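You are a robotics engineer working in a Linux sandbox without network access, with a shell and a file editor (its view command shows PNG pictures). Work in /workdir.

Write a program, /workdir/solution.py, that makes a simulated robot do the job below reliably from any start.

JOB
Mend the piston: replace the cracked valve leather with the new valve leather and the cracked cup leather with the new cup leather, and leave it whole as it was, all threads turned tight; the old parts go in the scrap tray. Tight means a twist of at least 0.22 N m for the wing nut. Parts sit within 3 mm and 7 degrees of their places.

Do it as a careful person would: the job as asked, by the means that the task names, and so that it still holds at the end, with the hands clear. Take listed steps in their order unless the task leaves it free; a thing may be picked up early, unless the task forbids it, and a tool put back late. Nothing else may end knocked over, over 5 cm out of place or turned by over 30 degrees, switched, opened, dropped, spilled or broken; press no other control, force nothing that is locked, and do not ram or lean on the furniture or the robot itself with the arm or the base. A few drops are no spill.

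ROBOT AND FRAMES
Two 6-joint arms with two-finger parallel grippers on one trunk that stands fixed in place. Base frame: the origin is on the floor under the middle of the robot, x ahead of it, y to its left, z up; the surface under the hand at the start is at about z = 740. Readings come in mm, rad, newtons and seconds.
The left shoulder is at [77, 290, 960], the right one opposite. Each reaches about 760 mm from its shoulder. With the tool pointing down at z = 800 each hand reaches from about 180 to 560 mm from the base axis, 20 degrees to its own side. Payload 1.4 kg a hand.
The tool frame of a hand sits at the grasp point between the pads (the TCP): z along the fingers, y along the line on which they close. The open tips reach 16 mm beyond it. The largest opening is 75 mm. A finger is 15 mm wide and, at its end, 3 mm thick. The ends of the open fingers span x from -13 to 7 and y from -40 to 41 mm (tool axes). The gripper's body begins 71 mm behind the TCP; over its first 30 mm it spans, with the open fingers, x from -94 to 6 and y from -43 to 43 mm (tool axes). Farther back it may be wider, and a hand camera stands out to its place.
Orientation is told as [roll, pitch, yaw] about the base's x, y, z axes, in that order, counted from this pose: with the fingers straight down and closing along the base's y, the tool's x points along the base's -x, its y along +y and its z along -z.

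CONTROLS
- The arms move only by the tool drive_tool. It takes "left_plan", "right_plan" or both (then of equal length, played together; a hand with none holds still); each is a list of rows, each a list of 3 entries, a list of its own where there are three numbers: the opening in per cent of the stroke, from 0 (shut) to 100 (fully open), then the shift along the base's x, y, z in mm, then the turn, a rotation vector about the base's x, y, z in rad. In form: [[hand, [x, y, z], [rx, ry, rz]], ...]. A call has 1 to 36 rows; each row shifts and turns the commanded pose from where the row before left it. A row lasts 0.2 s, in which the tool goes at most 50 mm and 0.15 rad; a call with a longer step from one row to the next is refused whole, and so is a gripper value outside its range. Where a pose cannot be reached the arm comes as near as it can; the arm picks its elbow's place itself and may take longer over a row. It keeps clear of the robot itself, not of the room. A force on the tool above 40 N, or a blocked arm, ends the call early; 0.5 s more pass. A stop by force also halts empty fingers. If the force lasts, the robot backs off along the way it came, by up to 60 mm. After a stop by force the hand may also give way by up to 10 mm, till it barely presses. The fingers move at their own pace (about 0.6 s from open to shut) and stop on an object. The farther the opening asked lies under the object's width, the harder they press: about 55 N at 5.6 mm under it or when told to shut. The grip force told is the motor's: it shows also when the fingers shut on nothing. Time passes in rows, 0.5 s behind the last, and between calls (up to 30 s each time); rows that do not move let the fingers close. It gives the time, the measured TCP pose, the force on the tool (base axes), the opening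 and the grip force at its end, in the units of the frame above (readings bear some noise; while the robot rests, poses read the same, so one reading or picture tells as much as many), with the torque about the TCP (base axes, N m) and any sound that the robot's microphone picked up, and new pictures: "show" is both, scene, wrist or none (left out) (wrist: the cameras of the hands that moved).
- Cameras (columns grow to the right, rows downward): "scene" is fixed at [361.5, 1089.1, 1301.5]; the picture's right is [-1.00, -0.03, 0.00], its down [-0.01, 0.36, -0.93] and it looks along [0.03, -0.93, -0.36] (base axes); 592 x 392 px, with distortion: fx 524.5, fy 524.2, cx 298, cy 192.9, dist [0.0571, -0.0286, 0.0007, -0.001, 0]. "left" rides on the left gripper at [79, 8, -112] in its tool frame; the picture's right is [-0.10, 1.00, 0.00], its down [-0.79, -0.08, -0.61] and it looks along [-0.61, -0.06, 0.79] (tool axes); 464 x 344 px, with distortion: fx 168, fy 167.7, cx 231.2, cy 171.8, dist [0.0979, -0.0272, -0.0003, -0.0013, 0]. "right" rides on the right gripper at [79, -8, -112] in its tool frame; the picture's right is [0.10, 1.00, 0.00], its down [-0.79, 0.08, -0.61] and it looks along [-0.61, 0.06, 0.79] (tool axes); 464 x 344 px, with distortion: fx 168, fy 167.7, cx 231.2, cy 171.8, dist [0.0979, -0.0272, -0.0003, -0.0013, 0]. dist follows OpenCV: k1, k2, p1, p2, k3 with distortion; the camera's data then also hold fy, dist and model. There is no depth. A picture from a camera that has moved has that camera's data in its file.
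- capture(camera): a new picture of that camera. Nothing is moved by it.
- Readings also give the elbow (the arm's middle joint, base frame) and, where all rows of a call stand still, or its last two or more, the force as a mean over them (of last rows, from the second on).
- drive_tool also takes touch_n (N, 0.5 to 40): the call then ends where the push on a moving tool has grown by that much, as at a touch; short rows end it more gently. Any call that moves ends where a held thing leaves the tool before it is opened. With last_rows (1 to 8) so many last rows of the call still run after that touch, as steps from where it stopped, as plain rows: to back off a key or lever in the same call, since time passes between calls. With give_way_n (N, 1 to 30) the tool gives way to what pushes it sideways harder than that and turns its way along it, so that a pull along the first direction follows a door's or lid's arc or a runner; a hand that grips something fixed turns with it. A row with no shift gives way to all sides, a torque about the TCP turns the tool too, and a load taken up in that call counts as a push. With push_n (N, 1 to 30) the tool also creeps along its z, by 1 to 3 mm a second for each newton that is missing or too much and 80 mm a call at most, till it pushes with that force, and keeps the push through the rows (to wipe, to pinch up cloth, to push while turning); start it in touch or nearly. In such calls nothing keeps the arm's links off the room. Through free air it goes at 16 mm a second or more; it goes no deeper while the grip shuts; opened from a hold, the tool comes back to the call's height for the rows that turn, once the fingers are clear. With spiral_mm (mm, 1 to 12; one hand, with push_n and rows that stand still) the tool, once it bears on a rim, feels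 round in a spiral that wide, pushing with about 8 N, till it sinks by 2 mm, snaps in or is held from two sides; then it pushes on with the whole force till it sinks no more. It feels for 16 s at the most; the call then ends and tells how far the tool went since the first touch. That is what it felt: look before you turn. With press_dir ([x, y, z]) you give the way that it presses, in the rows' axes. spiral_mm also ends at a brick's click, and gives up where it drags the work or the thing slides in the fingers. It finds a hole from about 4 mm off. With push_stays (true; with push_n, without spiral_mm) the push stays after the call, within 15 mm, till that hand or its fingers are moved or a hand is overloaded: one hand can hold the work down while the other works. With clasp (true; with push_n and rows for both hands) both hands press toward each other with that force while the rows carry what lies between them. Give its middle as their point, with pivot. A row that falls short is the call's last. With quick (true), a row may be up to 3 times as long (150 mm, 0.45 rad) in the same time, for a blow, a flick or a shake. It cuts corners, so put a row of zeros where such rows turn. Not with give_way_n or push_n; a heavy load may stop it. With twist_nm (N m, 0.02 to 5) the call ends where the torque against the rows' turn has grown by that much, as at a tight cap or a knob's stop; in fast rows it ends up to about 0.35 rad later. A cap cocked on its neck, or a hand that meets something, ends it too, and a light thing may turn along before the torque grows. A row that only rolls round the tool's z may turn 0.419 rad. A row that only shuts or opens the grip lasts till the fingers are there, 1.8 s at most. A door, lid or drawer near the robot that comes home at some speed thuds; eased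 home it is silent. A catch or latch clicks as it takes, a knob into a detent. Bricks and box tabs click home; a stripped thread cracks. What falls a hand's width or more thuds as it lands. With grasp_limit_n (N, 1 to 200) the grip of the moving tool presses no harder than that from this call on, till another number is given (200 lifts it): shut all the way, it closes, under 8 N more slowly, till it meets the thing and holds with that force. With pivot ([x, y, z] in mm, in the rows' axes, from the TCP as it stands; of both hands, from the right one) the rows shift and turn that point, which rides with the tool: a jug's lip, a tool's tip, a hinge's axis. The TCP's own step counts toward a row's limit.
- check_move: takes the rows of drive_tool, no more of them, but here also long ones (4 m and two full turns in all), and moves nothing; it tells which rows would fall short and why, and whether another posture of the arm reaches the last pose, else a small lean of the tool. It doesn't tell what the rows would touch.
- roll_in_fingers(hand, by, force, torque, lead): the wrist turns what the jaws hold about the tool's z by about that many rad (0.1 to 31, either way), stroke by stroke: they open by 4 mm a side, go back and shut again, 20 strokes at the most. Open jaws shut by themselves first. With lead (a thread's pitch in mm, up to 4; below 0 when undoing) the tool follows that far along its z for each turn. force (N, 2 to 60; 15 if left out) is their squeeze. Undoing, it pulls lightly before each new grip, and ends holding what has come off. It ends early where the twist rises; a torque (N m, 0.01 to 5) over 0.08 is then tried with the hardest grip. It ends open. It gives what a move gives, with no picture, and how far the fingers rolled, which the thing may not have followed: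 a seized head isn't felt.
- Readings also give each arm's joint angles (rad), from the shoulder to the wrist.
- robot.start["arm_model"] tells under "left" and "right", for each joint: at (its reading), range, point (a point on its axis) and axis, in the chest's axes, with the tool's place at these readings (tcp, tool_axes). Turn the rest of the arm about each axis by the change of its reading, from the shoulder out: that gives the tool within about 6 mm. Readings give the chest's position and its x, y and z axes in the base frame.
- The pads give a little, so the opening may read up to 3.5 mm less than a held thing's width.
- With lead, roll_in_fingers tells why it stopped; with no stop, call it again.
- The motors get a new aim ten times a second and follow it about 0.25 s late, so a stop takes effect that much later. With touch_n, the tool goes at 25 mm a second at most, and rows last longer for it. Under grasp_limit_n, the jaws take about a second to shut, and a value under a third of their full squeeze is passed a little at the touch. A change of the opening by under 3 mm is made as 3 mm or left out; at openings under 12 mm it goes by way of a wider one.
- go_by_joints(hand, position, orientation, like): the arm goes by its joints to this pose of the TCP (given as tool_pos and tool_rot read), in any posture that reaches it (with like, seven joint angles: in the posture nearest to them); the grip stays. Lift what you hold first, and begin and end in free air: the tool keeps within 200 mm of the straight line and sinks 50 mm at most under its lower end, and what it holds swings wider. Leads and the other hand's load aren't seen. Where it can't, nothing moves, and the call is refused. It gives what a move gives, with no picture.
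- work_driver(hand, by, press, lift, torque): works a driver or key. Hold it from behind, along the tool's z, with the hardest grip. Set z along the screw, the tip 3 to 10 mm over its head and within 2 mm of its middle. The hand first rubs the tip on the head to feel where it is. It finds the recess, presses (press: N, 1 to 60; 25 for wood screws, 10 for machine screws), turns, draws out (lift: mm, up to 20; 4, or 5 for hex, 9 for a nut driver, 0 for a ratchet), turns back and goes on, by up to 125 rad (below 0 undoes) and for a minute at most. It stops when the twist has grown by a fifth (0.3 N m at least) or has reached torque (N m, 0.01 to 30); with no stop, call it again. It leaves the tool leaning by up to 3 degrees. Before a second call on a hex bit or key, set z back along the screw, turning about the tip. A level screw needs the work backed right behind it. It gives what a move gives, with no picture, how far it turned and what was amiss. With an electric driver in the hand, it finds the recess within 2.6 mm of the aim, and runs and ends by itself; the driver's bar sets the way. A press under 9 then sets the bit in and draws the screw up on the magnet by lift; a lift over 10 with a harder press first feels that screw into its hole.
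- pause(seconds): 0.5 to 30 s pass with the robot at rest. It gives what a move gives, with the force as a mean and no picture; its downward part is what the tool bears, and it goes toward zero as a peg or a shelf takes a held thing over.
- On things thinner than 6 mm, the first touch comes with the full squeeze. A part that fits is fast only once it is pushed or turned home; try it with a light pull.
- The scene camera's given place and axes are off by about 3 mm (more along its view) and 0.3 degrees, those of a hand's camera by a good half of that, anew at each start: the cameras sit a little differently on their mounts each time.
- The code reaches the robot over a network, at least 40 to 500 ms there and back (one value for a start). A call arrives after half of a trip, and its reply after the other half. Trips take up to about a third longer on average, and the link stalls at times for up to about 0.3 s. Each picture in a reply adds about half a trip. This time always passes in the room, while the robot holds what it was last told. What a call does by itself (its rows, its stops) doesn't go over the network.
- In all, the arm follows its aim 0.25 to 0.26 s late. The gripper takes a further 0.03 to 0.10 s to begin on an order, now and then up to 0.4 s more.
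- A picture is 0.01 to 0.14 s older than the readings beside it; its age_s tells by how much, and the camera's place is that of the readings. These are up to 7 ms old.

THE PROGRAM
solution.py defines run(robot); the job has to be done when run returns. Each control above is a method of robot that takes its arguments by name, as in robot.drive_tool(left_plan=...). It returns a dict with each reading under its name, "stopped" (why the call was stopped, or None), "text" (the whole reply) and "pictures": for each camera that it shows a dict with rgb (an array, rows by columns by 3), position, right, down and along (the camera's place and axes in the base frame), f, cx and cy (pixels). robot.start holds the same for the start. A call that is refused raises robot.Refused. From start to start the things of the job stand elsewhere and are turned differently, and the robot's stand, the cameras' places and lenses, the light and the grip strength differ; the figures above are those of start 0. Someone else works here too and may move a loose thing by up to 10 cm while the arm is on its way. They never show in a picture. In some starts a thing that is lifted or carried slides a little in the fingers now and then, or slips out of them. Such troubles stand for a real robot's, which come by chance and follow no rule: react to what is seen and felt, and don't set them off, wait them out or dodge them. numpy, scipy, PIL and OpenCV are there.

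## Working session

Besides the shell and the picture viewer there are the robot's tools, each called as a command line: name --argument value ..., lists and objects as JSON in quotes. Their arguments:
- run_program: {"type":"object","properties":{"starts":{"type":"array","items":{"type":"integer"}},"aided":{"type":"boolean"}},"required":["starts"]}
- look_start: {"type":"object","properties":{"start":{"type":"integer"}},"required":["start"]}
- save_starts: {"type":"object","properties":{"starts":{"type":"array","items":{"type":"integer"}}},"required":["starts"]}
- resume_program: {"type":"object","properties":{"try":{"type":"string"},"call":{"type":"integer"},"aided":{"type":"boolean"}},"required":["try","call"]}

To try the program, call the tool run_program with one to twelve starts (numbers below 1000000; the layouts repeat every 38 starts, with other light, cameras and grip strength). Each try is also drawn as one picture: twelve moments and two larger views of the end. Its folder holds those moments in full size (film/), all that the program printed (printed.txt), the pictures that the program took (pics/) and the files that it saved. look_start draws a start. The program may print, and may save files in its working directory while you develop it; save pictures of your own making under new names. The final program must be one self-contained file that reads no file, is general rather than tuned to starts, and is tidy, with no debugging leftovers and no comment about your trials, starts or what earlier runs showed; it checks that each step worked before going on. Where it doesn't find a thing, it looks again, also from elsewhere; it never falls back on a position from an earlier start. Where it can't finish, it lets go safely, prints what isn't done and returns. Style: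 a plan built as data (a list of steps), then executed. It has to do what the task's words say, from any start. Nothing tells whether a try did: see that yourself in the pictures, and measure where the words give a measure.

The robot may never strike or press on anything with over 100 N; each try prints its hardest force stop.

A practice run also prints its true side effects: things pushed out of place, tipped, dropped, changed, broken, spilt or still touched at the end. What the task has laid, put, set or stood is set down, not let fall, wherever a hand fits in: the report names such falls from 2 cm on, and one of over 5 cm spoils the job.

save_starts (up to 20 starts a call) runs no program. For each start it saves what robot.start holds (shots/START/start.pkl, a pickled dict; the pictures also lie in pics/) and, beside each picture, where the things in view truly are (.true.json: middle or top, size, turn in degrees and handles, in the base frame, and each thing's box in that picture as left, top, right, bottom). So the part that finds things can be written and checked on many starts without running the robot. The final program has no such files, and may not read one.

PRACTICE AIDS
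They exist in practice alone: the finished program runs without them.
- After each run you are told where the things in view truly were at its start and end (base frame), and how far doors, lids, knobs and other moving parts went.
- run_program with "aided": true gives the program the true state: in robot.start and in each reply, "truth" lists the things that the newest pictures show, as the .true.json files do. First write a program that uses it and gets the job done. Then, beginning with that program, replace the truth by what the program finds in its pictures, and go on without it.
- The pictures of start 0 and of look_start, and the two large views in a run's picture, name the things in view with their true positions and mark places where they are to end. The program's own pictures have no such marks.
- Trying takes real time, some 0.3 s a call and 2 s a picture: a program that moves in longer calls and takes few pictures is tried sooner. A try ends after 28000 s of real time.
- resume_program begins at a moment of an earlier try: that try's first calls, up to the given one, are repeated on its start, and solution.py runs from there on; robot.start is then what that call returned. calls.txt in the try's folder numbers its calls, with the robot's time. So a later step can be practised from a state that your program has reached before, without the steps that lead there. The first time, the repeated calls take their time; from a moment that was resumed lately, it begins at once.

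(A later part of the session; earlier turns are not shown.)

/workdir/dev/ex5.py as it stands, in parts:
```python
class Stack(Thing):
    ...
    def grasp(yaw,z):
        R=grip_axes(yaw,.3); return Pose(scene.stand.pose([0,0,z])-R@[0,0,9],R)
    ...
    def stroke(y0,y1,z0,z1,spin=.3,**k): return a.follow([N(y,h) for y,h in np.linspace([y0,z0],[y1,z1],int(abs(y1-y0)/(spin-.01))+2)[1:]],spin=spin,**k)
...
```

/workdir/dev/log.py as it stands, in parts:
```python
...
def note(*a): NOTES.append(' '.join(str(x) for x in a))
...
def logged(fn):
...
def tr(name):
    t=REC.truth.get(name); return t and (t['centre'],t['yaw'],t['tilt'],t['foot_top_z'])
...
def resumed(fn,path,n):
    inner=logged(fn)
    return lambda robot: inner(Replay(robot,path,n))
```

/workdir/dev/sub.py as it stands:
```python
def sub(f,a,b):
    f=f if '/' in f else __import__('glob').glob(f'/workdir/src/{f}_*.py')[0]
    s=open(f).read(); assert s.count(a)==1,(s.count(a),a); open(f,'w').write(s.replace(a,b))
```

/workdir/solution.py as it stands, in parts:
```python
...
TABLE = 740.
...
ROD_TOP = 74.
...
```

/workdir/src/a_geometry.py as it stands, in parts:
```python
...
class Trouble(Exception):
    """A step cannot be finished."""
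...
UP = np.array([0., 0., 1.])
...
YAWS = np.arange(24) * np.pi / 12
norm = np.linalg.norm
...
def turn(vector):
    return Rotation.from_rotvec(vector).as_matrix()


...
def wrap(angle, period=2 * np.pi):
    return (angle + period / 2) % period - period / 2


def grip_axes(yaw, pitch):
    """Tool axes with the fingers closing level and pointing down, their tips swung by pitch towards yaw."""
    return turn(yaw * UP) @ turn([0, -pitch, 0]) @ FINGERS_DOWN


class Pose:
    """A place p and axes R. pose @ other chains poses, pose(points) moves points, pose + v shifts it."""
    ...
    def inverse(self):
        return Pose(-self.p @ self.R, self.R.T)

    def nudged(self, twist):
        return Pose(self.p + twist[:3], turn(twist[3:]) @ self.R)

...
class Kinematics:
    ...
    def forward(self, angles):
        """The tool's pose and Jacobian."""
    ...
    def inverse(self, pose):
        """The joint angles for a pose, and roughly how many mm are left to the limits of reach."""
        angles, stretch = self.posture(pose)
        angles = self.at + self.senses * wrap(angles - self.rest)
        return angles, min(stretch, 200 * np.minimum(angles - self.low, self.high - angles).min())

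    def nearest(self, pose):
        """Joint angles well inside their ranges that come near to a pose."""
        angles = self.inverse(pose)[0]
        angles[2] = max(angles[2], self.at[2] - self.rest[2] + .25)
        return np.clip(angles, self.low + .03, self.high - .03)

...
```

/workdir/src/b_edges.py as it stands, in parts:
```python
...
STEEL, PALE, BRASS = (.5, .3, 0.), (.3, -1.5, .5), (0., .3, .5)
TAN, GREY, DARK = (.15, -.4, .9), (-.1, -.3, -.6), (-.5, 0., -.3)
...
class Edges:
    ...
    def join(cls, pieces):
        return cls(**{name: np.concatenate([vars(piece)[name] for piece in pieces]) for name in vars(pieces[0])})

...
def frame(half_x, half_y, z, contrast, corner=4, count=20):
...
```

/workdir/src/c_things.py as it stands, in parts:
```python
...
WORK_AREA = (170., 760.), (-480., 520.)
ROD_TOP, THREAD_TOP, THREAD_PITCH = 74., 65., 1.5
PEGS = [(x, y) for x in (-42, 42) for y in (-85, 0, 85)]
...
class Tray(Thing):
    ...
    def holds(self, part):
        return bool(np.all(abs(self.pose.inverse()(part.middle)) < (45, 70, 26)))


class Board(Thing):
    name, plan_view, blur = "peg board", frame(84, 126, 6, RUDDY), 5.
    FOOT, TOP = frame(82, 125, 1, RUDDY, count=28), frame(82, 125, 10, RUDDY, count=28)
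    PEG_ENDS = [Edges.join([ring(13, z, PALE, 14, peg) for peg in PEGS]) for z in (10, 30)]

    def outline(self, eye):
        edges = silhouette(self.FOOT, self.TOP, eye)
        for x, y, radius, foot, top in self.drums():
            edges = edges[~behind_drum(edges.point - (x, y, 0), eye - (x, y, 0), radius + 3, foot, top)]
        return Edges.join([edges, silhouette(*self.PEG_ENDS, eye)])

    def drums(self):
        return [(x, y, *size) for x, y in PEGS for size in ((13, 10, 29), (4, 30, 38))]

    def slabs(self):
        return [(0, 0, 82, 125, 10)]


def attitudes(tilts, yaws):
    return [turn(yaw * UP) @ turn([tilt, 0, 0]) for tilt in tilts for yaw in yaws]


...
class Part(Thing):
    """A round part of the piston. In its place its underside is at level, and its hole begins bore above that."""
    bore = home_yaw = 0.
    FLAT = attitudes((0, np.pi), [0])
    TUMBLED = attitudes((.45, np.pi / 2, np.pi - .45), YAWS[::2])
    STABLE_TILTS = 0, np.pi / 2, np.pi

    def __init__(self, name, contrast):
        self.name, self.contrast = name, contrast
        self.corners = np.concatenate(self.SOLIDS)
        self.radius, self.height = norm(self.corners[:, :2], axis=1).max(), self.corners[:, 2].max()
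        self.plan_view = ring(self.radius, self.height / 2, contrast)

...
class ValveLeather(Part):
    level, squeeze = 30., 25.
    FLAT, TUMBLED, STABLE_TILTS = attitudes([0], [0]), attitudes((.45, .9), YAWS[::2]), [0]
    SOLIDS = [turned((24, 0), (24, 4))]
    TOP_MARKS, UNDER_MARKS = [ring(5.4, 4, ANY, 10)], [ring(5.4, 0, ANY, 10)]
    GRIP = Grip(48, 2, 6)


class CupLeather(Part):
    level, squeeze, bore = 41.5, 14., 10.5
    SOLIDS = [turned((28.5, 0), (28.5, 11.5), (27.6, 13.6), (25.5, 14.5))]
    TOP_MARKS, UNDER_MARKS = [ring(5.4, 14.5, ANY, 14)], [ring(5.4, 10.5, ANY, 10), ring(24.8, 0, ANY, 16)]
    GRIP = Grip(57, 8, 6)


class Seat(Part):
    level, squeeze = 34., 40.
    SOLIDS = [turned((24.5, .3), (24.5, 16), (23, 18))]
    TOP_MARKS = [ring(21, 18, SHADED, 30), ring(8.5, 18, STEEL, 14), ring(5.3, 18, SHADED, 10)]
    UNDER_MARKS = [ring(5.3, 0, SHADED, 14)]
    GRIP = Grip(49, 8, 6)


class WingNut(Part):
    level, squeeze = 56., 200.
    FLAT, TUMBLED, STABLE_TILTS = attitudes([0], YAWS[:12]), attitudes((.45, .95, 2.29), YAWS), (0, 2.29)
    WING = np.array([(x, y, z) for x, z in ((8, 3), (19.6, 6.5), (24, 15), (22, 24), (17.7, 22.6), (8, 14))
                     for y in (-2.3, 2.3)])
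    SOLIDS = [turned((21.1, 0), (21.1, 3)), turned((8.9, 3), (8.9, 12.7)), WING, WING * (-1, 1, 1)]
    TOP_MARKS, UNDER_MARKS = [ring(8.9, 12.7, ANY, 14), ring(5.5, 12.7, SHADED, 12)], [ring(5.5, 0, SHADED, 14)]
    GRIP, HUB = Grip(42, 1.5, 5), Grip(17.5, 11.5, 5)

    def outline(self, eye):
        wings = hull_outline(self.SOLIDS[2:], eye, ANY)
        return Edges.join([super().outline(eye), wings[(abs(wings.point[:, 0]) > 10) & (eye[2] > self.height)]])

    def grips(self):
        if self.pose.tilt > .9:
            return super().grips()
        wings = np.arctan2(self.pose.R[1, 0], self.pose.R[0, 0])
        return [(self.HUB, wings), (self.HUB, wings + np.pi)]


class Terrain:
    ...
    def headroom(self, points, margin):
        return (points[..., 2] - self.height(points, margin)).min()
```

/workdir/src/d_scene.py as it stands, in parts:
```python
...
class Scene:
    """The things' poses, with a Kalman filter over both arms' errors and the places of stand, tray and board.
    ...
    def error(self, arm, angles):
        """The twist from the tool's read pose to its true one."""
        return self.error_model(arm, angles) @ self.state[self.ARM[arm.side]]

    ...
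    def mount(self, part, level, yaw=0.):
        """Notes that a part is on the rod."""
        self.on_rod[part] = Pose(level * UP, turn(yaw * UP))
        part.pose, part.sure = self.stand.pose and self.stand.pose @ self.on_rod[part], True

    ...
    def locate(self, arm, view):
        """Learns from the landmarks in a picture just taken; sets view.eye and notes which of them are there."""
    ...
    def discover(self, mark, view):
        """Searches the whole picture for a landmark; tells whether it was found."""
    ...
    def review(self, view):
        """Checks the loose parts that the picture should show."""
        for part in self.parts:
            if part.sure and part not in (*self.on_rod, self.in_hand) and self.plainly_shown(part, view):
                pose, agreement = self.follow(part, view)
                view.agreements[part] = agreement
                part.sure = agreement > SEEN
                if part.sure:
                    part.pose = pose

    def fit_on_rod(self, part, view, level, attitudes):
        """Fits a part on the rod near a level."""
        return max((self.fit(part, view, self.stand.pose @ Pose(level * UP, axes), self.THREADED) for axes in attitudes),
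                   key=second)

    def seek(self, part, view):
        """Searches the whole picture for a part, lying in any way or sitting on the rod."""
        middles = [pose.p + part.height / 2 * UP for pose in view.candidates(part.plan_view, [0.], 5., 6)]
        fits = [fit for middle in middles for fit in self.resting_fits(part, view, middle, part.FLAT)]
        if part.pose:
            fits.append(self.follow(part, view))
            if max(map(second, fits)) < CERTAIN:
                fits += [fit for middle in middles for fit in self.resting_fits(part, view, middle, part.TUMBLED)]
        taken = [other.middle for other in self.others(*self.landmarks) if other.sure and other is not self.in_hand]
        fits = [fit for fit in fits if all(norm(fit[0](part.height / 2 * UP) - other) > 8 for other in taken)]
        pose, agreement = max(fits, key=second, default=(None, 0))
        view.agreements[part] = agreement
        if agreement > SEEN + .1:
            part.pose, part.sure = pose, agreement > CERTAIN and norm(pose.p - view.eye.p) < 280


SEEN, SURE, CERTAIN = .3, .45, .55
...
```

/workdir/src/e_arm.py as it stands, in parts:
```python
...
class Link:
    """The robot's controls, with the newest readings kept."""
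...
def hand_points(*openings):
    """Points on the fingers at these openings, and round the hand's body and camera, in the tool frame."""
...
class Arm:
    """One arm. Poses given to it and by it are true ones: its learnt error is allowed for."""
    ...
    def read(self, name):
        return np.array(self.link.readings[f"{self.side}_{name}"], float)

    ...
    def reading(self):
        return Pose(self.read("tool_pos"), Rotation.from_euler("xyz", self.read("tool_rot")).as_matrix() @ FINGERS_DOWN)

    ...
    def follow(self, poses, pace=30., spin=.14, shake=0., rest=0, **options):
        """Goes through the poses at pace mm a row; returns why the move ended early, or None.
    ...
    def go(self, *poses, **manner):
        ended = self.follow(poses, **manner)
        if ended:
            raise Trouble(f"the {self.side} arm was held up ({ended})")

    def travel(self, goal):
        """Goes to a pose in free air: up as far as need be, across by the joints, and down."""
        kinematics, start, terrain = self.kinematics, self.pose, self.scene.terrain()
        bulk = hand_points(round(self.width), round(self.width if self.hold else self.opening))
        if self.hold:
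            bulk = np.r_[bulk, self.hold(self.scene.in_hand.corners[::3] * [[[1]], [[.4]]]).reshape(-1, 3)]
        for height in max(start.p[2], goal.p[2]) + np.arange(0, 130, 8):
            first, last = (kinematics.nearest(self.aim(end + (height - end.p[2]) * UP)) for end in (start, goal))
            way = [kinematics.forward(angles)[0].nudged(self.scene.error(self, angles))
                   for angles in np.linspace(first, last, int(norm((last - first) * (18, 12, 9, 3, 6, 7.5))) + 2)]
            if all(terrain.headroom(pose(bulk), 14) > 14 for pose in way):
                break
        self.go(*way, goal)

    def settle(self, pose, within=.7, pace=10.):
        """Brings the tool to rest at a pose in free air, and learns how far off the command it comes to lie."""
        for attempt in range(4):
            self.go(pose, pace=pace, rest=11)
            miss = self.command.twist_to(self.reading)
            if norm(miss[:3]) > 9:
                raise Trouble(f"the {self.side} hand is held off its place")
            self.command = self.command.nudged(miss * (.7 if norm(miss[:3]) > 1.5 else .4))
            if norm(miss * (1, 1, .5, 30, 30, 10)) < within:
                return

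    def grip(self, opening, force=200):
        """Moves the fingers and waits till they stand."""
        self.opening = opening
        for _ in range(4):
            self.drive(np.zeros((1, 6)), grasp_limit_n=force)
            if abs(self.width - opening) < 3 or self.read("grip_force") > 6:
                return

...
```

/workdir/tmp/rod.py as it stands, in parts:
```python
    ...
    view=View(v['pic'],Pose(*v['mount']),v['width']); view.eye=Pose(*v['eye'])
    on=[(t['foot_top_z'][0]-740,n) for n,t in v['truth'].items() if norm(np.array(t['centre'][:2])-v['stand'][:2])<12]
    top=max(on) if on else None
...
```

```bash
cd /workdir && cat > /tmp/edit3.py <<'EOF'
import sys; sys.path.insert(0,'/workdir/dev')
from sub import sub
sub('d','''        view.agreements[part] = agreement
        if agreement > SEEN + .1:
            part.pose, part.sure = pose, agreement > CERTAIN and norm(pose.p - view.eye.p) < 280
''','''        view.agreements[part] = agreement
        if self.stand.pose and len(self.on_rod) == part.layer:
            threaded, likeness = self.fit_on_rod(part, view, part.loose_level, part.UPRIGHT)
            view.agreements[part, "rod"] = likeness
            if likeness + .2 > max(agreement, CERTAIN):
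                self.mount(part, threaded.p[2] - TABLE, threaded.yaw - self.stand.pose.yaw)
                return
        if agreement > SEEN + .1:
            part.pose, part.sure = pose, agreement > CERTAIN and norm(pose.p - view.eye.p) < 280
''')
sub('d','middle, part.FLAT)]','middle, part.UPRIGHT + part.UPSET)]')
sub('c','''    FLAT = attitudes((0, np.pi), [0])
''','''    UPRIGHT, UPSET = attitudes([0], [0]), attitudes([np.pi], [0])
''')
sub('c','''    level, squeeze = 30., 25.
    FLAT, TUMBLED, STABLE_TILTS = attitudes([0], [0]), attitudes((.45, .9), YAWS[::2]), [0]
''','''    layer, level, loose_level, squeeze = 0, 30., 30., 25.
    UPSET, TUMBLED, STABLE_TILTS = [], attitudes((.45, .9), YAWS[::2]), [0]
''')
sub('c','level, squeeze, bore = 41.5, 14., 10.5','layer, level, loose_level, squeeze, bore = 2, 41.5, 41.5, 14., 10.5')
sub('c','level, squeeze = 34., 40.','layer, level, loose_level, squeeze = 1, 34., 34., 40.')
sub('c','''    level, squeeze = 56., 200.
    FLAT, TUMBLED, STABLE_TILTS = attitudes([0], YAWS[:12]), attitudes((.45, .95, 2.29), YAWS), (0, 2.29)
''','''    layer, level, loose_level, squeeze = 3, 56., 65., 200.
    UPRIGHT, UPSET, TUMBLED = attitudes([0], YAWS[:12]), [], attitudes((.45, .95, 2.29), YAWS)
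    STABLE_TILTS = 0, 2.29
''')
sub('c','ROD_TOP, THREAD_TOP, THREAD_PITCH = 74., 65., 1.5','ROD_TOP, THREAD_PITCH = 74., 1.5')
sub('c','''    """A round part of the piston. In its place its underside is at level, and its hole begins bore above that."""
''','''    """A round part of the piston, with layer parts under it. Its hole begins bore above its underside.

    Put on the rod, its underside comes to rest at loose_level; in its final place it is at level.
    """
''')
s=open('/workdir/src/e_arm.py').read()
a=s.index('    def travel'); b=s.index('    def settle')
s=s[:a]+'''    def bulk(self):
        """Points on the hand and its load, in the tool frame."""
        if self.hold:
            corners = self.scene.in_hand.corners[::3]
            return np.r_[hand_points(round(self.width)), self.hold(corners), self.hold(corners * (.4, .4, 1))]
        return hand_points(round(self.width), round(self.opening))

    def above(self, pose):
        """The pose, raised till the hand and its load are well clear of everything."""
        return pose + max(15 - self.scene.terrain().headroom(pose(self.bulk()), 14), 0) * UP

    def rise(self):
        self.go(self.above(self.pose), pace=3, shake=.7, rest=3)

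    def travel(self, goal):
        """Goes to the free air over a pose: up as far as need be, across by the joints, and down."""
        kinematics, terrain, bulk = self.kinematics, self.scene.terrain(), self.bulk()
        start, goal = self.pose, self.above(goal)
        for height in max(start.p[2], goal.p[2]) + np.arange(0, 130, 8):
            first, last = (kinematics.nearest(self.aim(end + (height - end.p[2]) * UP)) for end in (start, goal))
            way = [kinematics.forward(angles)[0].nudged(self.scene.error(self, angles))
                   for angles in np.linspace(first, last, int(norm((last - first) * (18, 12, 9, 3, 6, 7.5))) + 2)]
            if all(terrain.headroom(pose(bulk), 14) > 12 for pose in way):
                break
        self.go(*way, goal)

'''+s[b:]
open('/workdir/src/e_arm.py','w').write(s)
EOF
python3 /tmp/edit3.py
cat > src/f_plan.py <<'EOF'

# ---------------------------------------------------------------- choosing how to take and put a part

BODY_FRONT, TABLE_BACK = 175., 570.
EASY_PITCHES = (.15, .3, .45, .6, .75)
ALL_PITCHES = np.arange(-.7, .95, .1)


def strain(arm, pose, terrain, points):
    """How awkward a pose is for an arm: infinite where it is out of reach or the hand's points would hit something."""
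    points = pose(points)
    if points[:, 0].min() < BODY_FRONT or terrain.headroom(points, 2) < -.2:
        return np.inf
    spare = min(arm.spare(pose), arm.spare(pose + 50 * UP))
    if spare < 4:
        return np.inf
    cramped = sum(terrain.headroom(points, margin) < -.2 for margin in (4, 7, 11))
    swing, pitch = wrap(pose.yaw - arm.kinematics.bearing(pose.p)), np.arcsin(-pose.R[2, 0])
    return (12 / spare + .7 * cramped + .3 * swing ** 2 + 2 * (pitch - .3) ** 2
            + max(points[:, 0].max() - TABLE_BACK, 0) / 100)


def pinch(point, yaw, pitch, depth, roll=0.):
    """The tool's pose when its pads close on a point and its tips reach depth below that."""
    axes = turn(roll * np.array([np.cos(yaw), np.sin(yaw), 0])) @ grip_axes(yaw, pitch)
    from_tip = (depth - 4 * abs(np.sin(pitch))) / (np.cos(pitch) + .375 * np.sin(pitch))
    return Pose(point - axes @ (2 - .375 * from_tip, 0, 16 - from_tip), axes)


def vantage(arm, spot, height, swing=0.):
    """A pose from which the hand camera sees a spot on the table."""
    bearing = arm.kinematics.bearing(np.array(spot))
    for back in np.arange(0, 900, 10):
        place = np.r_[spot[:2], TABLE + height] - back * height / 150 * np.array([np.cos(bearing), np.sin(bearing), 0])
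        pose = Pose(np.maximum(place, (300, -np.inf, 0)), grip_axes(bearing + swing, min(.1 + back / 200, .65)))
        if arm.spare(pose) > 15:
            break
    return pose


@dataclass
class Taking:
    """A way to take a part. work_out sets its pose and cost by where things are now."""
    arm: Arm
    part: Part
    yaw: float
    pitch: float
    slack: float

    def work_out(self, terrain):
        self.grip, yaw = min(self.part.grips(), key=lambda way: abs(wrap(way[1] - self.yaw)))
        self.opening = min(self.grip.width + self.slack, Arm.STROKE)
        point, axis = self.part.pose(self.grip.height * UP), self.part.pose.R[:, 2]
        roll = np.arctan((np.sin(yaw) * axis[0] - np.cos(yaw) * axis[1]) / np.copysign(abs(axis[2]) + .01, axis[2]))
        points = hand_points(self.grip.width, self.opening)
        self.pose = pinch(point, yaw, self.pitch, self.grip.depth, roll)
        lack = np.clip(1.5 - terrain.headroom(self.pose(points), 2), 0, self.grip.depth - 1.3)
        self.pose = pinch(point, yaw, self.pitch, self.grip.depth - lack, roll)
        self.cost = np.inf if abs(roll) > .32 else strain(self.arm, self.pose, terrain, points)
        self.cost += .3 * lack + 3 * abs(roll) + 8 / self.slack
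        return self


@dataclass
class Spot:
    """A place for a part's middle to rest over, in the frame of a landmark."""
    landmark: Thing
    point: np.ndarray
    cost: float = 0.
    on_rod: bool = False


@dataclass
class Putting:
    """A way to put a part on a spot, turned to axes. work_out sets its pose and cost by where things are now."""
    arm: Arm
    part: Part
    spot: Spot
    axes: np.ndarray

    def work_out(self, terrain, hold):
        resting = self.spot.landmark.pose @ self.part.resting(self.spot.point, self.axes) @ hold.inverse()
        width = self.part.grip_width(hold)
        self.opening = min(width + 11, Arm.STROKE)
        points = hand_points(width, self.opening)
        lack = np.clip(1 - terrain.headroom(resting(points), 2), 0, 12)
        self.pose = resting + lack * UP
        self.cost = strain(self.arm, self.pose, terrain, points) + .2 * lack + self.spot.cost
        return self


def cheapest(ways):
    return min((way for way in ways if way.cost < np.inf), key=lambda way: way.cost, default=None)


def rod_spots(scene, part):
    return [Spot(scene.stand, part.loose_level * UP, on_rod=True)]


def tray_spots(scene, part):
    """Places towards the tray's ends, on its floor or else on what lies there."""
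    points = np.array([(x, y, 0.) for x in (-14, 14) for y in (-40, -31, 31, 40)])
    points[:, 2] = scene.terrain(part).height(scene.tray.pose(points), part.radius + 2) - TABLE
    return [Spot(scene.tray, point, 3. * (point[2] > Tray.FLOOR + 1)) for point in points]


def table_spots(scene, part):
    """Free places on the table between the robot and the stand, where both arms reach."""
    points = np.array([(x, y, TABLE) for x in range(310, 411, 20) for y in range(-200, 201, 20)])
    points = points[scene.terrain(part).height(points, part.radius + 24) == TABLE]
    costs = norm(points[:, :2] - (370, scene.stand.pose.p[1] / 2), axis=1) / 100
    return [Spot(scene.stand, scene.stand.pose.inverse()(points[k]), costs[k]) for k in np.argsort(costs)[:12:2]]


def plan_putting(arm, part, hold, spots, terrain):
    """The easiest way to put a part on one of the spots: upright, or off the rod as nearly upright as may be."""
    ways = [Putting(arm, part, spot, turn((part.home_yaw + yaw) * UP)).work_out(terrain, hold)
            for spot in spots for yaw in YAWS]
    if any(spot.on_rod for spot in spots):
        for way in ways[::12]:
            way.cost -= .5
        return cheapest(ways)
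    for pitch in sorted(ALL_PITCHES, key=lambda pitch: -(grip_axes(0, pitch) @ hold.R)[2, 2]):
        if cheapest(ways):
            break
        ways = [Putting(arm, part, spot, grip_axes(yaw, pitch) @ hold.R).work_out(terrain, hold)
                for spot in spots for yaw in YAWS[::2]]
    return cheapest(ways)


def plan_taking(arms, part, spots, terrain):
    """The way to take a part from which it is put on one of the spots most easily, or None."""
    pitches = ALL_PITCHES if part.pose.tilt > .5 else EASY_PITCHES
    ways = [Taking(arm, part, yaw, pitch, slack).work_out(terrain)
            for arm in arms for _, yaw in part.grips() for pitch in pitches for slack in (18, 10)]
    sequels, best = {}, None
    for way in sorted(ways, key=lambda way: way.cost):
        if way.cost >= (best.cost if best else np.inf):
            break
        hold = way.pose.inverse() @ part.pose
        kind = way.arm, *np.round(hold.R[:, 2] * 8)
        if kind not in sequels:
            putting = plan_putting(way.arm, part, hold, spots, terrain)
            sequels[kind] = putting.cost + 12 * Pose(UP, putting.axes).tilt if putting else np.inf
        way.cost += sequels[kind]
        best = cheapest(filter(None, [best, way]))
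    return best


def plan_strokes(arms, nut, terrain):
    """The arm, pitch and middle yaw with which the nut is turned by half turns most easily."""
    point, points = nut.pose(nut.HUB.height * UP), hand_points(nut.HUB.width, NutTurner.OPENING)

    def cost(way):
        arm, pitch, middle = way
        return sum(strain(arm, pinch(point, middle + swing, pitch, nut.HUB.depth), terrain, points)
                   for swing in np.linspace(-1.72, 1.72, 7))

    best = min(((arm, pitch, arm.kinematics.bearing(point) + swing) for arm in arms for pitch in (.2, .3, .4, .5)
                for swing in (-.25, 0, .25)), key=cost)
    if cost(best) == np.inf:
        raise Trouble("no arm can turn the wing nut")
    return best
EOF
cat > src/g_job.py <<'EOF'

# ---------------------------------------------------------------- the job

class NutTurner:
    """Turns the wing nut on the rod by its hub, half a turn a stroke. Turning to the left undoes it."""
    OPENING = 62.
    TIGHT = .3

    def __init__(self, arm, pitch, middle, nut):
        self.arm, self.pitch, self.middle, self.nut, self.scene = arm, pitch, middle, nut, arm.scene
        self.level, self.yaw = self.scene.on_rod[nut].p[2], middle
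        arm.opening = self.OPENING
        arm.travel(self.pose(middle, self.level))
        self.inspect(nut.UPRIGHT)
        arm.travel(self.pose(middle, self.level))

    def pose(self, yaw, level):
        return pinch(self.scene.stand.pose((level + self.nut.HUB.height) * UP), yaw, self.pitch, self.nut.HUB.depth)

    def inspect(self, attitudes):
        """Looks how the wings stand, and whether the nut is as high as its turns say."""
        pose, agreement = self.scene.fit_on_rod(self.nut, self.arm.look(), self.level, attitudes)
        if agreement < SEEN + .05:
            raise Trouble("the wing nut does not show on the rod")
        self.level = np.clip(self.level, pose.p[2] - TABLE - 1.5, pose.p[2] - TABLE + 1.5)
        self.scene.mount(self.nut, self.level, pose.yaw - self.scene.stand.pose.yaw)

    def swing(self, yaw, rise=0., press=0., spin=.3, **options):
        """Swings the hand round the rod; returns why it ended early, or None."""
        count = int(abs(yaw - self.yaw) / (spin - .01)) + 2
        way = np.linspace((self.yaw, self.level - press), (yaw, self.level - press + rise), count)[1:]
        ended = self.arm.follow([self.pose(*station) for station in way], spin=spin, **options)
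        self.yaw = self.middle + wrap(self.arm.pose.yaw - self.middle) if ended else yaw
        if ended and "twist" not in ended:
            raise Trouble(f"the hand was held up at the wing nut ({ended})")
        return ended

    def seize(self, sense):
        """Takes the hub anew, as far back as a stroke in this sense can begin."""
        def start():
            return self.middle + wrap(self.nut.pose.yaw - self.middle + .15 * sense, np.pi) - .15 * sense

        self.arm.grip(self.OPENING)
        self.swing(start())
        self.inspect([self.scene.on_rod[self.nut].R])
        if abs(start() - self.yaw) > .3:
            self.swing(start())
        self.yaw = start()
        self.arm.settle(self.pose(self.yaw, self.level), 2)
        self.arm.clasp(self.nut, self.nut.HUB)

    def turn_to(self, yaw, **manner):
        begun = self.yaw
        ended = self.swing(yaw, (yaw - begun) * THREAD_PITCH / (2 * np.pi), **manner)
        self.level = np.clip(self.level + (self.yaw - begun) * THREAD_PITCH / (2 * np.pi), self.nut.level,
                             self.nut.loose_level)
        self.scene.mount(self.nut, self.level, self.yaw - self.scene.stand.pose.yaw)
        return ended

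    def undo(self):
        """Turns the nut till a light pull shows it free of the thread; it stays in the fingers."""
        for _ in range(22):
            self.seize(1)
            self.turn_to(self.middle + np.pi / 2)
            if self.level > self.nut.loose_level - 1:
                height = self.arm.pose.p[2]
                self.arm.follow([self.pose(self.yaw, self.level + 14)], pace=1.5, shake=.7, rest=4)
                if self.arm.pose.p[2] > height + 6 or self.arm.width < 8:
                    self.arm.take_over(self.nut, self.pose(self.yaw, self.level))
                    return
                self.arm.go(self.pose(self.yaw, self.level))
        raise Trouble("the wing nut does not come off")

    def twist(self):
        return self.arm.read("wrist_torque")[2]

    def tighten(self):
        """Runs the nut down and turns it on in small steps till it bears the twist; tells whether it did."""
        running = []
        for _ in range(24):
            self.seize(-1)
            starting, ending = self.level > self.nut.loose_level - 1.4, self.level < self.nut.level + 2.4
            stopped = self.turn_to(self.middle - np.pi / 2, press=3 * starting, spin=.14 if starting or ending else .3,
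                                   twist_nm=self.TIGHT)
            idle = max(np.median(running), .05) if running else .12
            if not stopped and self.twist() < idle + .12:
                running.append(self.twist())
                continue
            borne = 0
            for yaw in np.arange(self.yaw - .025, max(self.yaw - .9, self.middle - 1.72), -.025):
                self.turn_to(yaw, spin=.14)
                borne += self.twist() > idle + self.TIGHT
                if borne == 3 or self.twist() > idle + 1.6 * self.TIGHT:
                    self.arm.grip(self.OPENING)
                    self.arm.rise()
                    self.inspect(self.nut.UPRIGHT)
                    return self.level < self.nut.level + 1.5
        return False


class Mender:
    """The robot's skills for this job. One arm works at a time, while the other waits at its side."""
    LOOKOUTS = [(400, 150), (400, -150), (300, 0), (520, 0), (500, 280), (500, -280), (300, 300), (300, -300),
                (640, 140), (640, -140)]

    def __init__(self, robot):
        self.nut, self.seat = WingNut("wing nut", BRASS), Seat("valve seat", BRASS)
        self.old_cup, self.new_cup = CupLeather("cracked cup leather", GREY), CupLeather("new cup leather", TAN)
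        self.old_valve = ValveLeather("cracked valve leather", GREY)
        self.new_valve = ValveLeather("new valve leather", TAN)
        self.scene = Scene([self.nut, self.seat, self.old_cup, self.old_valve, self.new_cup, self.new_valve])
        for part in (self.old_valve, self.seat, self.old_cup, self.nut):
            self.scene.mount(part, part.level)
        link = Link(robot)
        self.arms = [Arm(link, self.scene, side) for side in ("left", "right")]
        self.at_work = list(self.arms)
        self.tight = False

    def use(self, arm):
        """Sends every arm but this one to wait at its side."""
        for other in [other for other in self.at_work if other is not arm]:
            other.opening = Arm.STROKE
            other.travel(Pose([290, other.sign * 420, 960], grip_axes(other.sign * .4, 0)))
        self.at_work = [arm] if arm else []
        return arm

    def glance(self, arm):
        """Takes a picture and searches it for whatever is missing."""
        view = arm.look()
        for mark in self.scene.landmarks:
            if not mark.sure and self.scene.discover(mark, view):
                self.scene.locate(arm, view)
        for part in self.scene.parts:
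            if not part.sure:
                self.scene.seek(part, view)
        return view

    def look_at(self, spot, height, swing=0., arm=None):
        arm = self.use(arm or min(self.arms, key=lambda arm: self.remoteness(arm, spot)))
        arm.travel(vantage(arm, spot, height, swing))
        return self.glance(arm)

    def remoteness(self, arm, spot):
        return 0 if arm.hold else norm(arm.kinematics.points[0, :2] - spot[:2]) + 150 * (arm not in self.at_work)

    def survey(self):
        """Finds the stand with each hand's camera, and looks at it from several sides to learn that arm's error."""
        for arm in self.arms:
            spots = [spot for spot in self.LOOKOUTS if spot[1] * arm.sign >= 0]
            if not any(self.look_at(spot, 230, arm=arm).agreements.get(self.scene.stand, 0) > SURE for spot in spots):
                raise Trouble("the piston is nowhere to be seen")
            for swing in (-.7, .7):
                self.look_at(self.scene.stand.pose.p, 140, swing, arm)
        for thing in (self.scene.tray, self.new_valve, self.new_cup):
            self.find(thing)
        return True

    def find(self, thing):
        """Looks where a thing was, and then all over the table, till it is plainly seen."""
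        tried = []
        last = thing.pose.p[:2] if thing.pose else np.array(self.LOOKOUTS[0])
        for spot in sorted(self.LOOKOUTS, key=lambda spot: norm(last - spot)):
            while not thing.sure and thing.pose and all(norm(thing.pose.p - place) > 20 for place in tried):
                tried.append(thing.pose.p)
                for swing in (0, -.9, .9):
                    if not thing.sure:
                        self.look_at(thing.pose.p, 110, swing)
            if thing.sure:
                return
            self.look_at(spot, 200)
        raise Trouble(f"the {thing.name} is nowhere to be seen")

    def confirm(self, arm, thing):
        self.glance(arm)
        if not thing.sure:
            raise Trouble(f"the {thing.name} is no longer where it was")

    def take(self, taking):
        arm, part = self.use(taking.arm), taking.part

        def checked_pose(leeway):
            planned = taking.pose
            self.confirm(arm, part)
            if taking.work_out(self.scene.terrain(part)).cost == np.inf or norm(taking.pose.p - planned.p) > leeway:
                raise Trouble(f"the {part.name} cannot be taken as planned")
            return taking.pose

        arm.opening = taking.opening
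        arm.travel(taking.pose)
        arm.go(arm.above(checked_pose(25)), pace=10)
        arm.settle(taking.pose, 2, pace=4, shake=.7)
        arm.settle(checked_pose(6))
        arm.clasp(part, taking.grip)
        arm.take_over(part, taking.pose)

    def put(self, arm, places):
        """Puts what an arm holds on one of the places, lets go and looks how it lies."""
        part, terrain = self.scene.in_hand, self.scene.terrain()
        putting = plan_putting(arm, part, arm.hold, places(self.scene, part), terrain)
        if not putting:
            raise Trouble(f"the {part.name} cannot be put down as it is held")

        def checked_pose():
            planned = putting.pose
            self.confirm(arm, putting.spot.landmark)
            if putting.work_out(self.scene.terrain(), arm.hold).cost == np.inf or norm(putting.pose.p - planned.p) > 25:
                raise Trouble(f"the {part.name} cannot be put down as planned")
            return putting.pose

        arm.travel(putting.pose)
        arm.go(arm.above(checked_pose()), pace=10)
        if putting.spot.on_rod:
            self.thread(arm, part, checked_pose, putting.pose)
        arm.go(putting.pose + -1.5 * UP, pace=3, shake=.7, rest=4)
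        if arm.lag > 5:
            raise Trouble(f"the {part.name} does not go down to its place")
        arm.let_go(putting.opening)
        self.glance(arm)
        self.find(part)

    @staticmethod
    def thread(arm, part, checked_pose, pose):
        """Brings the rod's end into the hole of a held part, feeling round for it if it is missed."""
        def entry(pose):
            return pose + (TABLE + ROD_TOP - part.bore - (pose @ arm.hold).p[2]) * UP

        arm.settle(entry(pose) + 7 * UP, 2)
        mouth = entry(checked_pose())
        arm.settle(mouth + 6 * UP)
        arm.go(mouth + -8 * UP, pace=1, shake=.7, rest=4)
        for radius in (2, 3.5, 5):
            if arm.lag > 5:
                circle = [mouth + (radius * np.cos(yaw), radius * np.sin(yaw), -6) for yaw in YAWS]
                arm.go(*circle, mouth + -8 * UP, pace=2, shake=.7, rest=4)
        if arm.lag > 5:
            raise Trouble(f"the {part.name} does not go on the rod")

    def bring(self, part, places):
        """Brings a part to one of the places or, if no arm can do that at once, to where that will be easier."""
        self.find(part)
        terrain = self.scene.terrain(part)
        for goal in (places, table_spots):
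            taking = plan_taking(self.arms, part, goal(self.scene, part), terrain)
            if taking:
                self.take(taking)
                self.put(taking.arm, goal)
                return
        part.sure = part in self.scene.on_rod
        raise Trouble(f"no hand can get at the {part.name}")

    def recover(self):
        """Draws the hands up after trouble, and sets down what they still hold."""
        for arm in self.at_work:
            if arm.hold and arm.width > 8:
                arm.rise()
                self.put(arm, table_spots)
            elif arm.hold or arm.opening < 8:
                arm.let_go(max(arm.width + 12, 30))
            else:
                arm.rise()

    def nut_turner(self):
        arm, pitch, middle = plan_strokes(self.arms, self.nut, self.scene.terrain(self.nut))
        return NutTurner(self.use(arm), pitch, middle, self.nut)

    # The steps of the plan. Each tells whether its aim is met, and is called again till it is.

    def lay_aside(self, part):
        self.find(part)
        if part is self.nut and part in self.scene.on_rod:
            turner = self.nut_turner()
            part.home_yaw = self.scene.on_rod[part].yaw
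            turner.undo()
            self.put(turner.arm, table_spots)
        elif not self.lies_aside(part):
            self.bring(part, table_spots)
        return self.lies_aside(part)

    def lies_aside(self, part):
        return norm((part.middle - self.scene.stand.pose.p)[:2]) > 55 and part.pose.tilt < .5

    def scrap(self, part):
        self.find(part)
        self.find(self.scene.tray)
        if not self.scene.tray.holds(part):
            self.bring(part, tray_spots)
        return self.scene.tray.holds(part)

    def fit(self, part):
        self.find(part)
        if part not in self.scene.on_rod:
            self.bring(part, rod_spots)
        return part in self.scene.on_rod

    def tighten(self):
        return self.nut_turner().tighten()

    def check_scrap(self, *parts):
        self.look_at(self.scene.tray.pose.p, 130)
        return all([self.scrap(part) for part in parts])

    def withdraw(self):
        self.use(None)
        return True


@dataclass
class Step:
    aim: str
    skill: object
    parts: tuple = ()


def make_plan(mender):
    return [
        Step("find the piston, the new leathers and the scrap tray", mender.survey),
        Step("take off the wing nut", mender.lay_aside, (mender.nut,)),
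        Step("put the cracked cup leather in the scrap tray", mender.scrap, (mender.old_cup,)),
        Step("take off the valve seat", mender.lay_aside, (mender.seat,)),
        Step("put the cracked valve leather in the scrap tray", mender.scrap, (mender.old_valve,)),
        Step("put the new valve leather on the rod", mender.fit, (mender.new_valve,)),
        Step("put the valve seat back", mender.fit, (mender.seat,)),
        Step("put the new cup leather on the rod", mender.fit, (mender.new_cup,)),
        Step("put the wing nut back", mender.fit, (mender.nut,)),
        Step("turn the wing nut tight", mender.tighten),
        Step("see that the cracked leathers lie in the tray", mender.check_scrap, (mender.old_cup, mender.old_valve)),
        Step("draw the hands clear", mender.withdraw),
    ]


def carry_out(mender, step):
    """Tries a step till it has worked; tells whether it did."""
    troubled = False
    for _ in range(9):
        try:
            if troubled:
                mender.recover()
            troubled = False
            if step.skill(*step.parts):
                return True
        except Trouble as trouble:
            print(f"While trying to {step.aim}: {trouble}.")
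            troubled = True
    return False


def run(robot):
    mender = Mender(robot)
    plan = make_plan(mender)
    while plan and carry_out(mender, plan[0]):
        plan.pop(0)
    if plan:
        mender.give_up()
        print("Not done: " + "; ".join(step.aim for step in plan) + ".")
    else:
        print("The piston is mended.")
EOF
cat > /tmp/edit4.py <<'EOF'
import sys; sys.path.insert(0,'/workdir/dev')
from sub import sub
sub('e','''    def settle(self, pose, within=.7, pace=10.):''','''    def settle(self, pose, within=.7, pace=10., shake=0.):''')
sub('e','''        for attempt in range(4):
            self.go(pose, pace=pace, rest=11)''','''        for _ in range(4):
            self.go(pose, pace=pace, shake=shake, rest=11)''')
sub('e','''    def look(self):''','''    def clasp(self, part, grip):
        self.grip(0, part.squeeze)
        if not -9 < self.width - grip.width < 5:
            raise Trouble(f"the fingers did not close on the {part.name}")

    def take_over(self, part, grasp):
        """Lifts a part that the fingers have closed on from the pose grasp, and looks how it is held."""
        self.hold, self.scene.in_hand = grasp.inverse() @ part.pose, part
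        self.scene.on_rod.pop(part, None)
        self.rise()
        self.look()

    def let_go(self, opening):
        """Opens the fingers and draws the hand up. What it held has to be looked for."""
        part = self.scene.in_hand
        if part:
            part.pose, part.sure = self.pose @ self.hold, False
            if self.width < 8:
                part.pose = Pose([*part.pose.p[:2], TABLE], turn(part.pose.yaw * UP))
        self.hold = self.scene.in_hand = None
        self.grip(min(opening, self.STROKE))
        self.rise()
        self.grip(self.STROKE)

    def look(self):''')
sub('e','''        if ended:
            raise Trouble(f"the {self.side} arm was held up ({ended})")
''','''        if self.hold and self.width < 8:
            raise Trouble(f"the {self.scene.in_hand.name} slipped out of the fingers")
        if ended:
            raise Trouble(f"the {self.side} arm was held up ({ended})")
''')
sub('e','''    def aim(self, pose):''','''    @property
    def lag(self):
        """How far the tool is held above its command."""
        return self.reading.p[2] - self.command.p[2]

    def aim(self, pose):''')
sub('c','''    def grips(self):
        """The ways''','''    def grip_width(self, hold):
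        return self.GRIP.width

    def grips(self):
        """The ways''')
sub('c','''    def grips(self):
        if self.pose.tilt > .9:''','''    def grip_width(self, hold):
        return (self.GRIP if abs(hold.R[1, 0]) > .3 else self.HUB).width

    def grips(self):
        if self.pose.tilt > .9:''')
sub('g','''    def nut_turner(self):''','''    def give_up(self):
        """Sets down what is held and draws the hands clear, as far as that can be done."""
        for action in (self.recover, self.recover, self.withdraw):
            try:
                action()
            except Trouble as trouble:
                print(f"While letting go: {trouble}.")

    def nut_turner(self):''')
sub('g','''        self.tight = False
''','')
EOF
python3 /tmp/edit4.py; grep -h 'twist_nm' runs/012_start22/notes.txt | tail -2 | cut -c1-400
```

```text
   #329 t649.4 r 25r g0 d[-2.1  3.3 -1.9] rz-3.14 {'twist_nm': 0.3} -> [432.6, -21.3, 821.5] F [-8.0, -5.6, 0.8] Tz 0.08 w 16.4 52.7  
   #334 t664.5 r 25r g0 d[-2.2  3.5 -1.4] rz-3.14 {'twist_nm': 0.3} -> [432.6, -19.9, 820.9] F [0.4, 0.0, 0.1] Tz 0.05 w 16.4 53.0 stopped in row 25 (right hand): the torque grew by the amount asked; the commanded pose is now the measured one [('stopped in row 25 (right hand)', 'the torque grew by the amount asked; the commanded pose is now the measured one')]
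```

```bash
cd /workdir && cat > /tmp/edit5.py <<'EOF'
import sys; sys.path.insert(0,'/workdir/dev')
from sub import sub
sub('g','"twist" not in ended','"torque grew" not in ended')
sub('c','''    def grip_width(self, hold):
        return self.GRIP.width

''','')
sub('c','''    def grip_width(self, hold):
        return (self.GRIP if abs(hold.R[1, 0]) > .3 else self.HUB).width

''','')
sub('f','''    part: Part
    spot: Spot
''','''    part: Part
    width: float
    spot: Spot
''')
sub('f','''        width = self.part.grip_width(hold)
        self.opening = min(width + 11, Arm.STROKE)
        points = hand_points(width, self.opening)
''','''        self.opening = min(self.width + 11, Arm.STROKE)
        points = hand_points(self.width, self.opening)
''')
sub('f','def plan_putting(arm, part, hold, spots','def plan_putting(arm, part, width, hold, spots')
sub('f','[Putting(arm, part, spot, turn','[Putting(arm, part, width, spot, turn')
sub('f','[Putting(arm, part, spot, grip','[Putting(arm, part, width, spot, grip')
sub('f','plan_putting(way.arm, part, hold,','plan_putting(way.arm, part, way.grip.width, hold,')
sub('g','plan_putting(arm, part, arm.hold,','plan_putting(arm, part, arm.clasped.width, arm.hold,')
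sub('e','''        self.grip(0, part.squeeze)
''','''        self.clasped = grip
        self.grip(0, part.squeeze)
''')
sub('e','''        self.hold = None

    def read''','''        self.hold = self.clasped = None

    def read''')
EOF
python3 /tmp/edit5.py
cat > tmp/plantest.py <<'EOF'
import pickle,sys,time,glob,json
for f in sorted(glob.glob('src/[a-z]_*.py')): exec(open(f).read())
np.set_printoptions(precision=2,suppress=True,linewidth=200)
class R: pass
def truth(n):
    T={}
    for f in glob.glob(f'shots/{n}/pics/*.true.json'):
        for t in json.load(open(f))['things']:
            if 'centre' in t: T[t['name']]=t
    return T
for n in (map(int,sys.argv[1:]) if sys.argv[1:] else range(38)):
    r=R(); r.start=pickle.load(open(f'shots/{n}/start.pkl','rb')); m=Mender(r); sc=m.scene; T=truth(n)
    P=lambda name,dy=90: Pose([*T[name]['centre'][:2],T[name]['foot_top_z'][0]],turn(np.radians(T[name]['yaw']+dy)*UP))
    sc.put(sc.stand,P('wing nut')); sc.put(sc.tray,P('scrap tray')); sc.put(sc.board,P('peg board'))
    for p in list(sc.on_rod): sc.mount(p,p.level,np.pi/2*(p is m.nut))
    m.nut.home_yaw=np.pi/2
    for p in (m.new_cup,m.new_valve): p.pose=P(p.name); p.sure=True
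    t=T['new cup leather']
    if t['tilt']>3:
        l=sc.board.pose.inverse()(t['centre']); d=np.array([np.sign(l[0]),0,0]) if abs(l[0])-82>abs(l[1])-125 else np.array([0,np.sign(l[1]),0])
        Rr=turn(np.cross(UP,sc.board.pose.R@d)*np.radians(t['tilt'])); m.new_cup.pose=Pose(np.array(t['centre'])-Rr[:,2]*7.2,Rr)
    t0=time.time(); out=[]
    try: a,p,mid=plan_strokes(m.arms,m.nut,sc.terrain(m.nut)); out.append(f'{a.side[0]}{p}')
    except Trouble: out.append('NOSTROKE')
    for part,places in [(m.nut,table_spots),(m.old_cup,tray_spots),(m.seat,table_spots),(m.old_valve,tray_spots),(m.new_valve,rod_spots),(m.seat,rod_spots),(m.new_cup,rod_spots),(m.nut,rod_spots)]:
        s=''
        for k in range(3):
            ter=sc.terrain(part)
            for goal in (places,table_spots):
                tk=plan_taking(m.arms,part,goal(sc,part),ter)
                if tk: break
            else: s+='FAIL'; break
            hold=tk.pose.inverse()@part.pose; sc.on_rod.pop(part,None)
            pt=plan_putting(tk.arm,part,tk.grip.width,hold,goal(sc,part),ter); part.pose=pt.spot.landmark.pose@part.resting(pt.spot.point,pt.axes)
            s+=f"{tk.arm.side[0]}{tk.pitch*100:.0f}:{tk.cost:.1f}"+(f'T{part.pose.tilt:.1f}' if part.pose.tilt>.01 else '')
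            part.pose=pt.spot.landmark.pose@Pose(pt.spot.point,turn(part.pose.yaw*UP))
            if goal is places:
                if goal is rod_spots: sc.mount(part,part.level)
                break
            s+='>'
        out.append(s)
    print(n,sc.stand.pose.p[:2],' '.join(out),f'{time.time()-t0:.0f}s',flush=True)
EOF
OMP_NUM_THREADS=1 python3 tmp/plantest.py
```

```text
0 [435. -20.] r0.3 r30:2.6 r30:2.1 r30:1.6 r30:2.4 l30:1.2 r30:0.2 l30:1.7 r30:1.9 24s
1 [485. -70.] r0.3 r45:2.6 r45:2.6 r45:1.5 r30:2.7 l60:1.5 r30:0.3 r45:2.3 r45:2.1 19s
2 [435. -70.] r0.3 r30:2.6 r30:2.1 r30:1.5 r30:2.4 l45:1.1 r30:0.1 l45:1.8 r30:1.9 23s
3 [435. -20.] r0.3 r30:2.6 r30:2.1 r30:1.5 r30:2.4 l30:0.9 l30:0.3 l45:2.4 r30:1.9 26s
4 [485. -70.] r0.3 r45:2.6 r45:2.6 r45:1.5 r30:2.7 r60:1.6 r30:0.3 l45:3.2 r45:2.1 24s
5 [435. -20.] r0.3 r30:2.6 r30:2.1 r30:1.5 r30:2.4 l45:2.3 l30:0.3 r45:2.1 r30:1.9 23sTraceback (most recent call last):
  File "/workdir/tmp/plantest.py", line 14, in <module>
    sc.put(sc.stand,P('wing nut')); sc.put(sc.tray,P('scrap tray')); sc.put(sc.board,P('peg board'))
                                                                                     ~^^^^^^^^^^^^^
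  File "/workdir/tmp/plantest.py", line 13, in <lambda>
    P=lambda name,dy=90: Pose([*T[name]['centre'][:2],T[name]['foot_top_z'][0]],turn(np.radians(T[name]['yaw']+dy)*UP))
                                ~^^^^^^
KeyError: 'peg board'
```

```bash
cd /workdir && python3 - <<'EOF'
import sys; sys.path.insert(0,'/workdir/dev')
from sub import sub
sub('/workdir/tmp/plantest.py','''    return T
''','''    if 'peg board' not in T:
        v=T['new valve leather']; a=np.radians(v['yaw']+90); T['peg board']=dict(centre=[v['centre'][0]+42*np.cos(a),v['centre'][1]+42*np.sin(a)],foot_top_z=[740],yaw=v['yaw'])
    return T
''')
EOF
cat > dev/spy.py <<'EOF'
SHORT={"piston's stand":'st','scrap tray':'tr','peg board':'bd','wing nut':'nut','valve seat':'seat','cracked cup leather':'ocup','cracked valve leather':'oval','new cup leather':'ncup','new valve leather':'nval'}
HOOK=[None]; ORIGIN=[]
def report(arm,view,tag):
    sc=arm.scene; out=[]
    if not ORIGIN and 'wing nut' in REC.truth: ORIGIN.append(np.array(REC.truth['wing nut']['centre'][:2]))
    off=np.r_[sc.stand.pose.p[:2]-ORIGIN[0],0] if ORIGIN and sc.stand.pose else np.zeros(3)
    for k,a in view.agreements.items():
        if isinstance(k,tuple): out.append(f'{SHORT[k[0].name]}@rod {a:.2f}'); continue
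        s=f"{SHORT[k.name]}{'' if k.sure else '?'}{'*' if k is sc.in_hand else ''} {a:.2f}"; t=REC.truth.get(k.name)
        if t and k.pose:
            e=(k.middle if isinstance(k,Part) else k.pose.p)-off-t['centre']
            if isinstance(k,Part):
                s+=f"({e[0]:.0f},{e[1]:.0f},{e[2]:.0f})"+(f"T{np.degrees(k.pose.tilt):.0f}/{t['tilt']}" if t['tilt']>2 or k.pose.tilt>.04 else '')
                if k.sure and norm(e)>8: s+='WRONG'
            elif norm(e[:2])>5: s+=f"({e[0]:.0f},{e[1]:.0f})"+('WRONG' if k.sure and norm(e[:2])>10 else '')
        out.append(s)
    note(f'  {tag}{len(REC.log)-1} {arm.side[0]}',' '.join(out))
    if HOOK[0]: HOOK[0](arm,view,tag,len(REC.log)-1)
def spy(cls,name,before=None,after=None):
    f=getattr(cls,name)
    def g(*a,**k):
        if before: before(*a,**k)
        r=f(*a,**k)
        if after: after(r,*a,**k)
        return r
    setattr(cls,name,g)
INGLANCE=[0]
spy(Arm,'look',after=lambda v,a: INGLANCE[0] or report(a,v,'L'))
spy(Mender,'glance',before=lambda m,a: INGLANCE.__setitem__(0,1),after=lambda v,m,a:(INGLANCE.__setitem__(0,0),report(a,v,'G')))
spy(Mender,'take',before=lambda m,t: note(' TAKE',t.part.name,t.arm.side,f'yaw {t.yaw:.2f} pitch {t.pitch:.2f} slack {t.slack} cost {t.cost:.1f}',t.pose.p,tr(t.part.name)))
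spy(Mender,'put',before=lambda m,a,p: note(' PUT',p.__name__,a.hold.p,a.hold.R[:,2]))
spy(Arm,'clasp',after=lambda r,a,p,g: note(' CLASP',a.width,a.read('grip_force'),tr(p.name)))
spy(Arm,'let_go',before=lambda a,o: note(' LETGO lag',round(a.lag,1),a.scene.in_hand and tr(a.scene.in_hand.name)))
spy(Scene,'fit_on_rod',after=lambda r,s,p,v,l,at: isinstance(p,WingNut) and note(f'  nut on rod {r[1]:.2f} level {l:.1f} seen {r[0].p[2]-740:.1f} yaw {np.degrees(r[0].yaw):.0f}',tr('wing nut')))
_print=print
def print(*a):
    note('!!',*a); _print(f'#{len(REC.log)-1}',' '.join(map(str,a)).replace('While trying to ','')[-90:])
_carry=carry_out
def carry_out(m,s):
    global M; M=m
    note('STEP',s.aim,'t',m.arms[0].link.readings['t'],'#',len(REC.log)-1); return _carry(m,s)
main=run
run=logged(main)
EOF
cat > dev/build.sh <<'EOF'
#!/bin/bash
cd /workdir; cat src/[a-z]_*.py dev/log.py dev/spy.py > solution.py
if [ -n "$1" ]; then echo "run=resumed(main,'/workdir/runs/$1/log.pkl',$2)" >> solution.py; fi
python3 -c "exec(open('solution.py').read())" && python3 -m pyflakes <(cat src/[a-z]_*.py) 2>/dev/null; wc -l solution.py
EOF
chmod +x dev/build.sh; dev/build.sh
(OMP_NUM_THREADS=1 nohup python3 tmp/plantest.py $(seq 6 37) > tmp/plantest.txt 2>&1 &)
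```

```text
1647 solution.py
```

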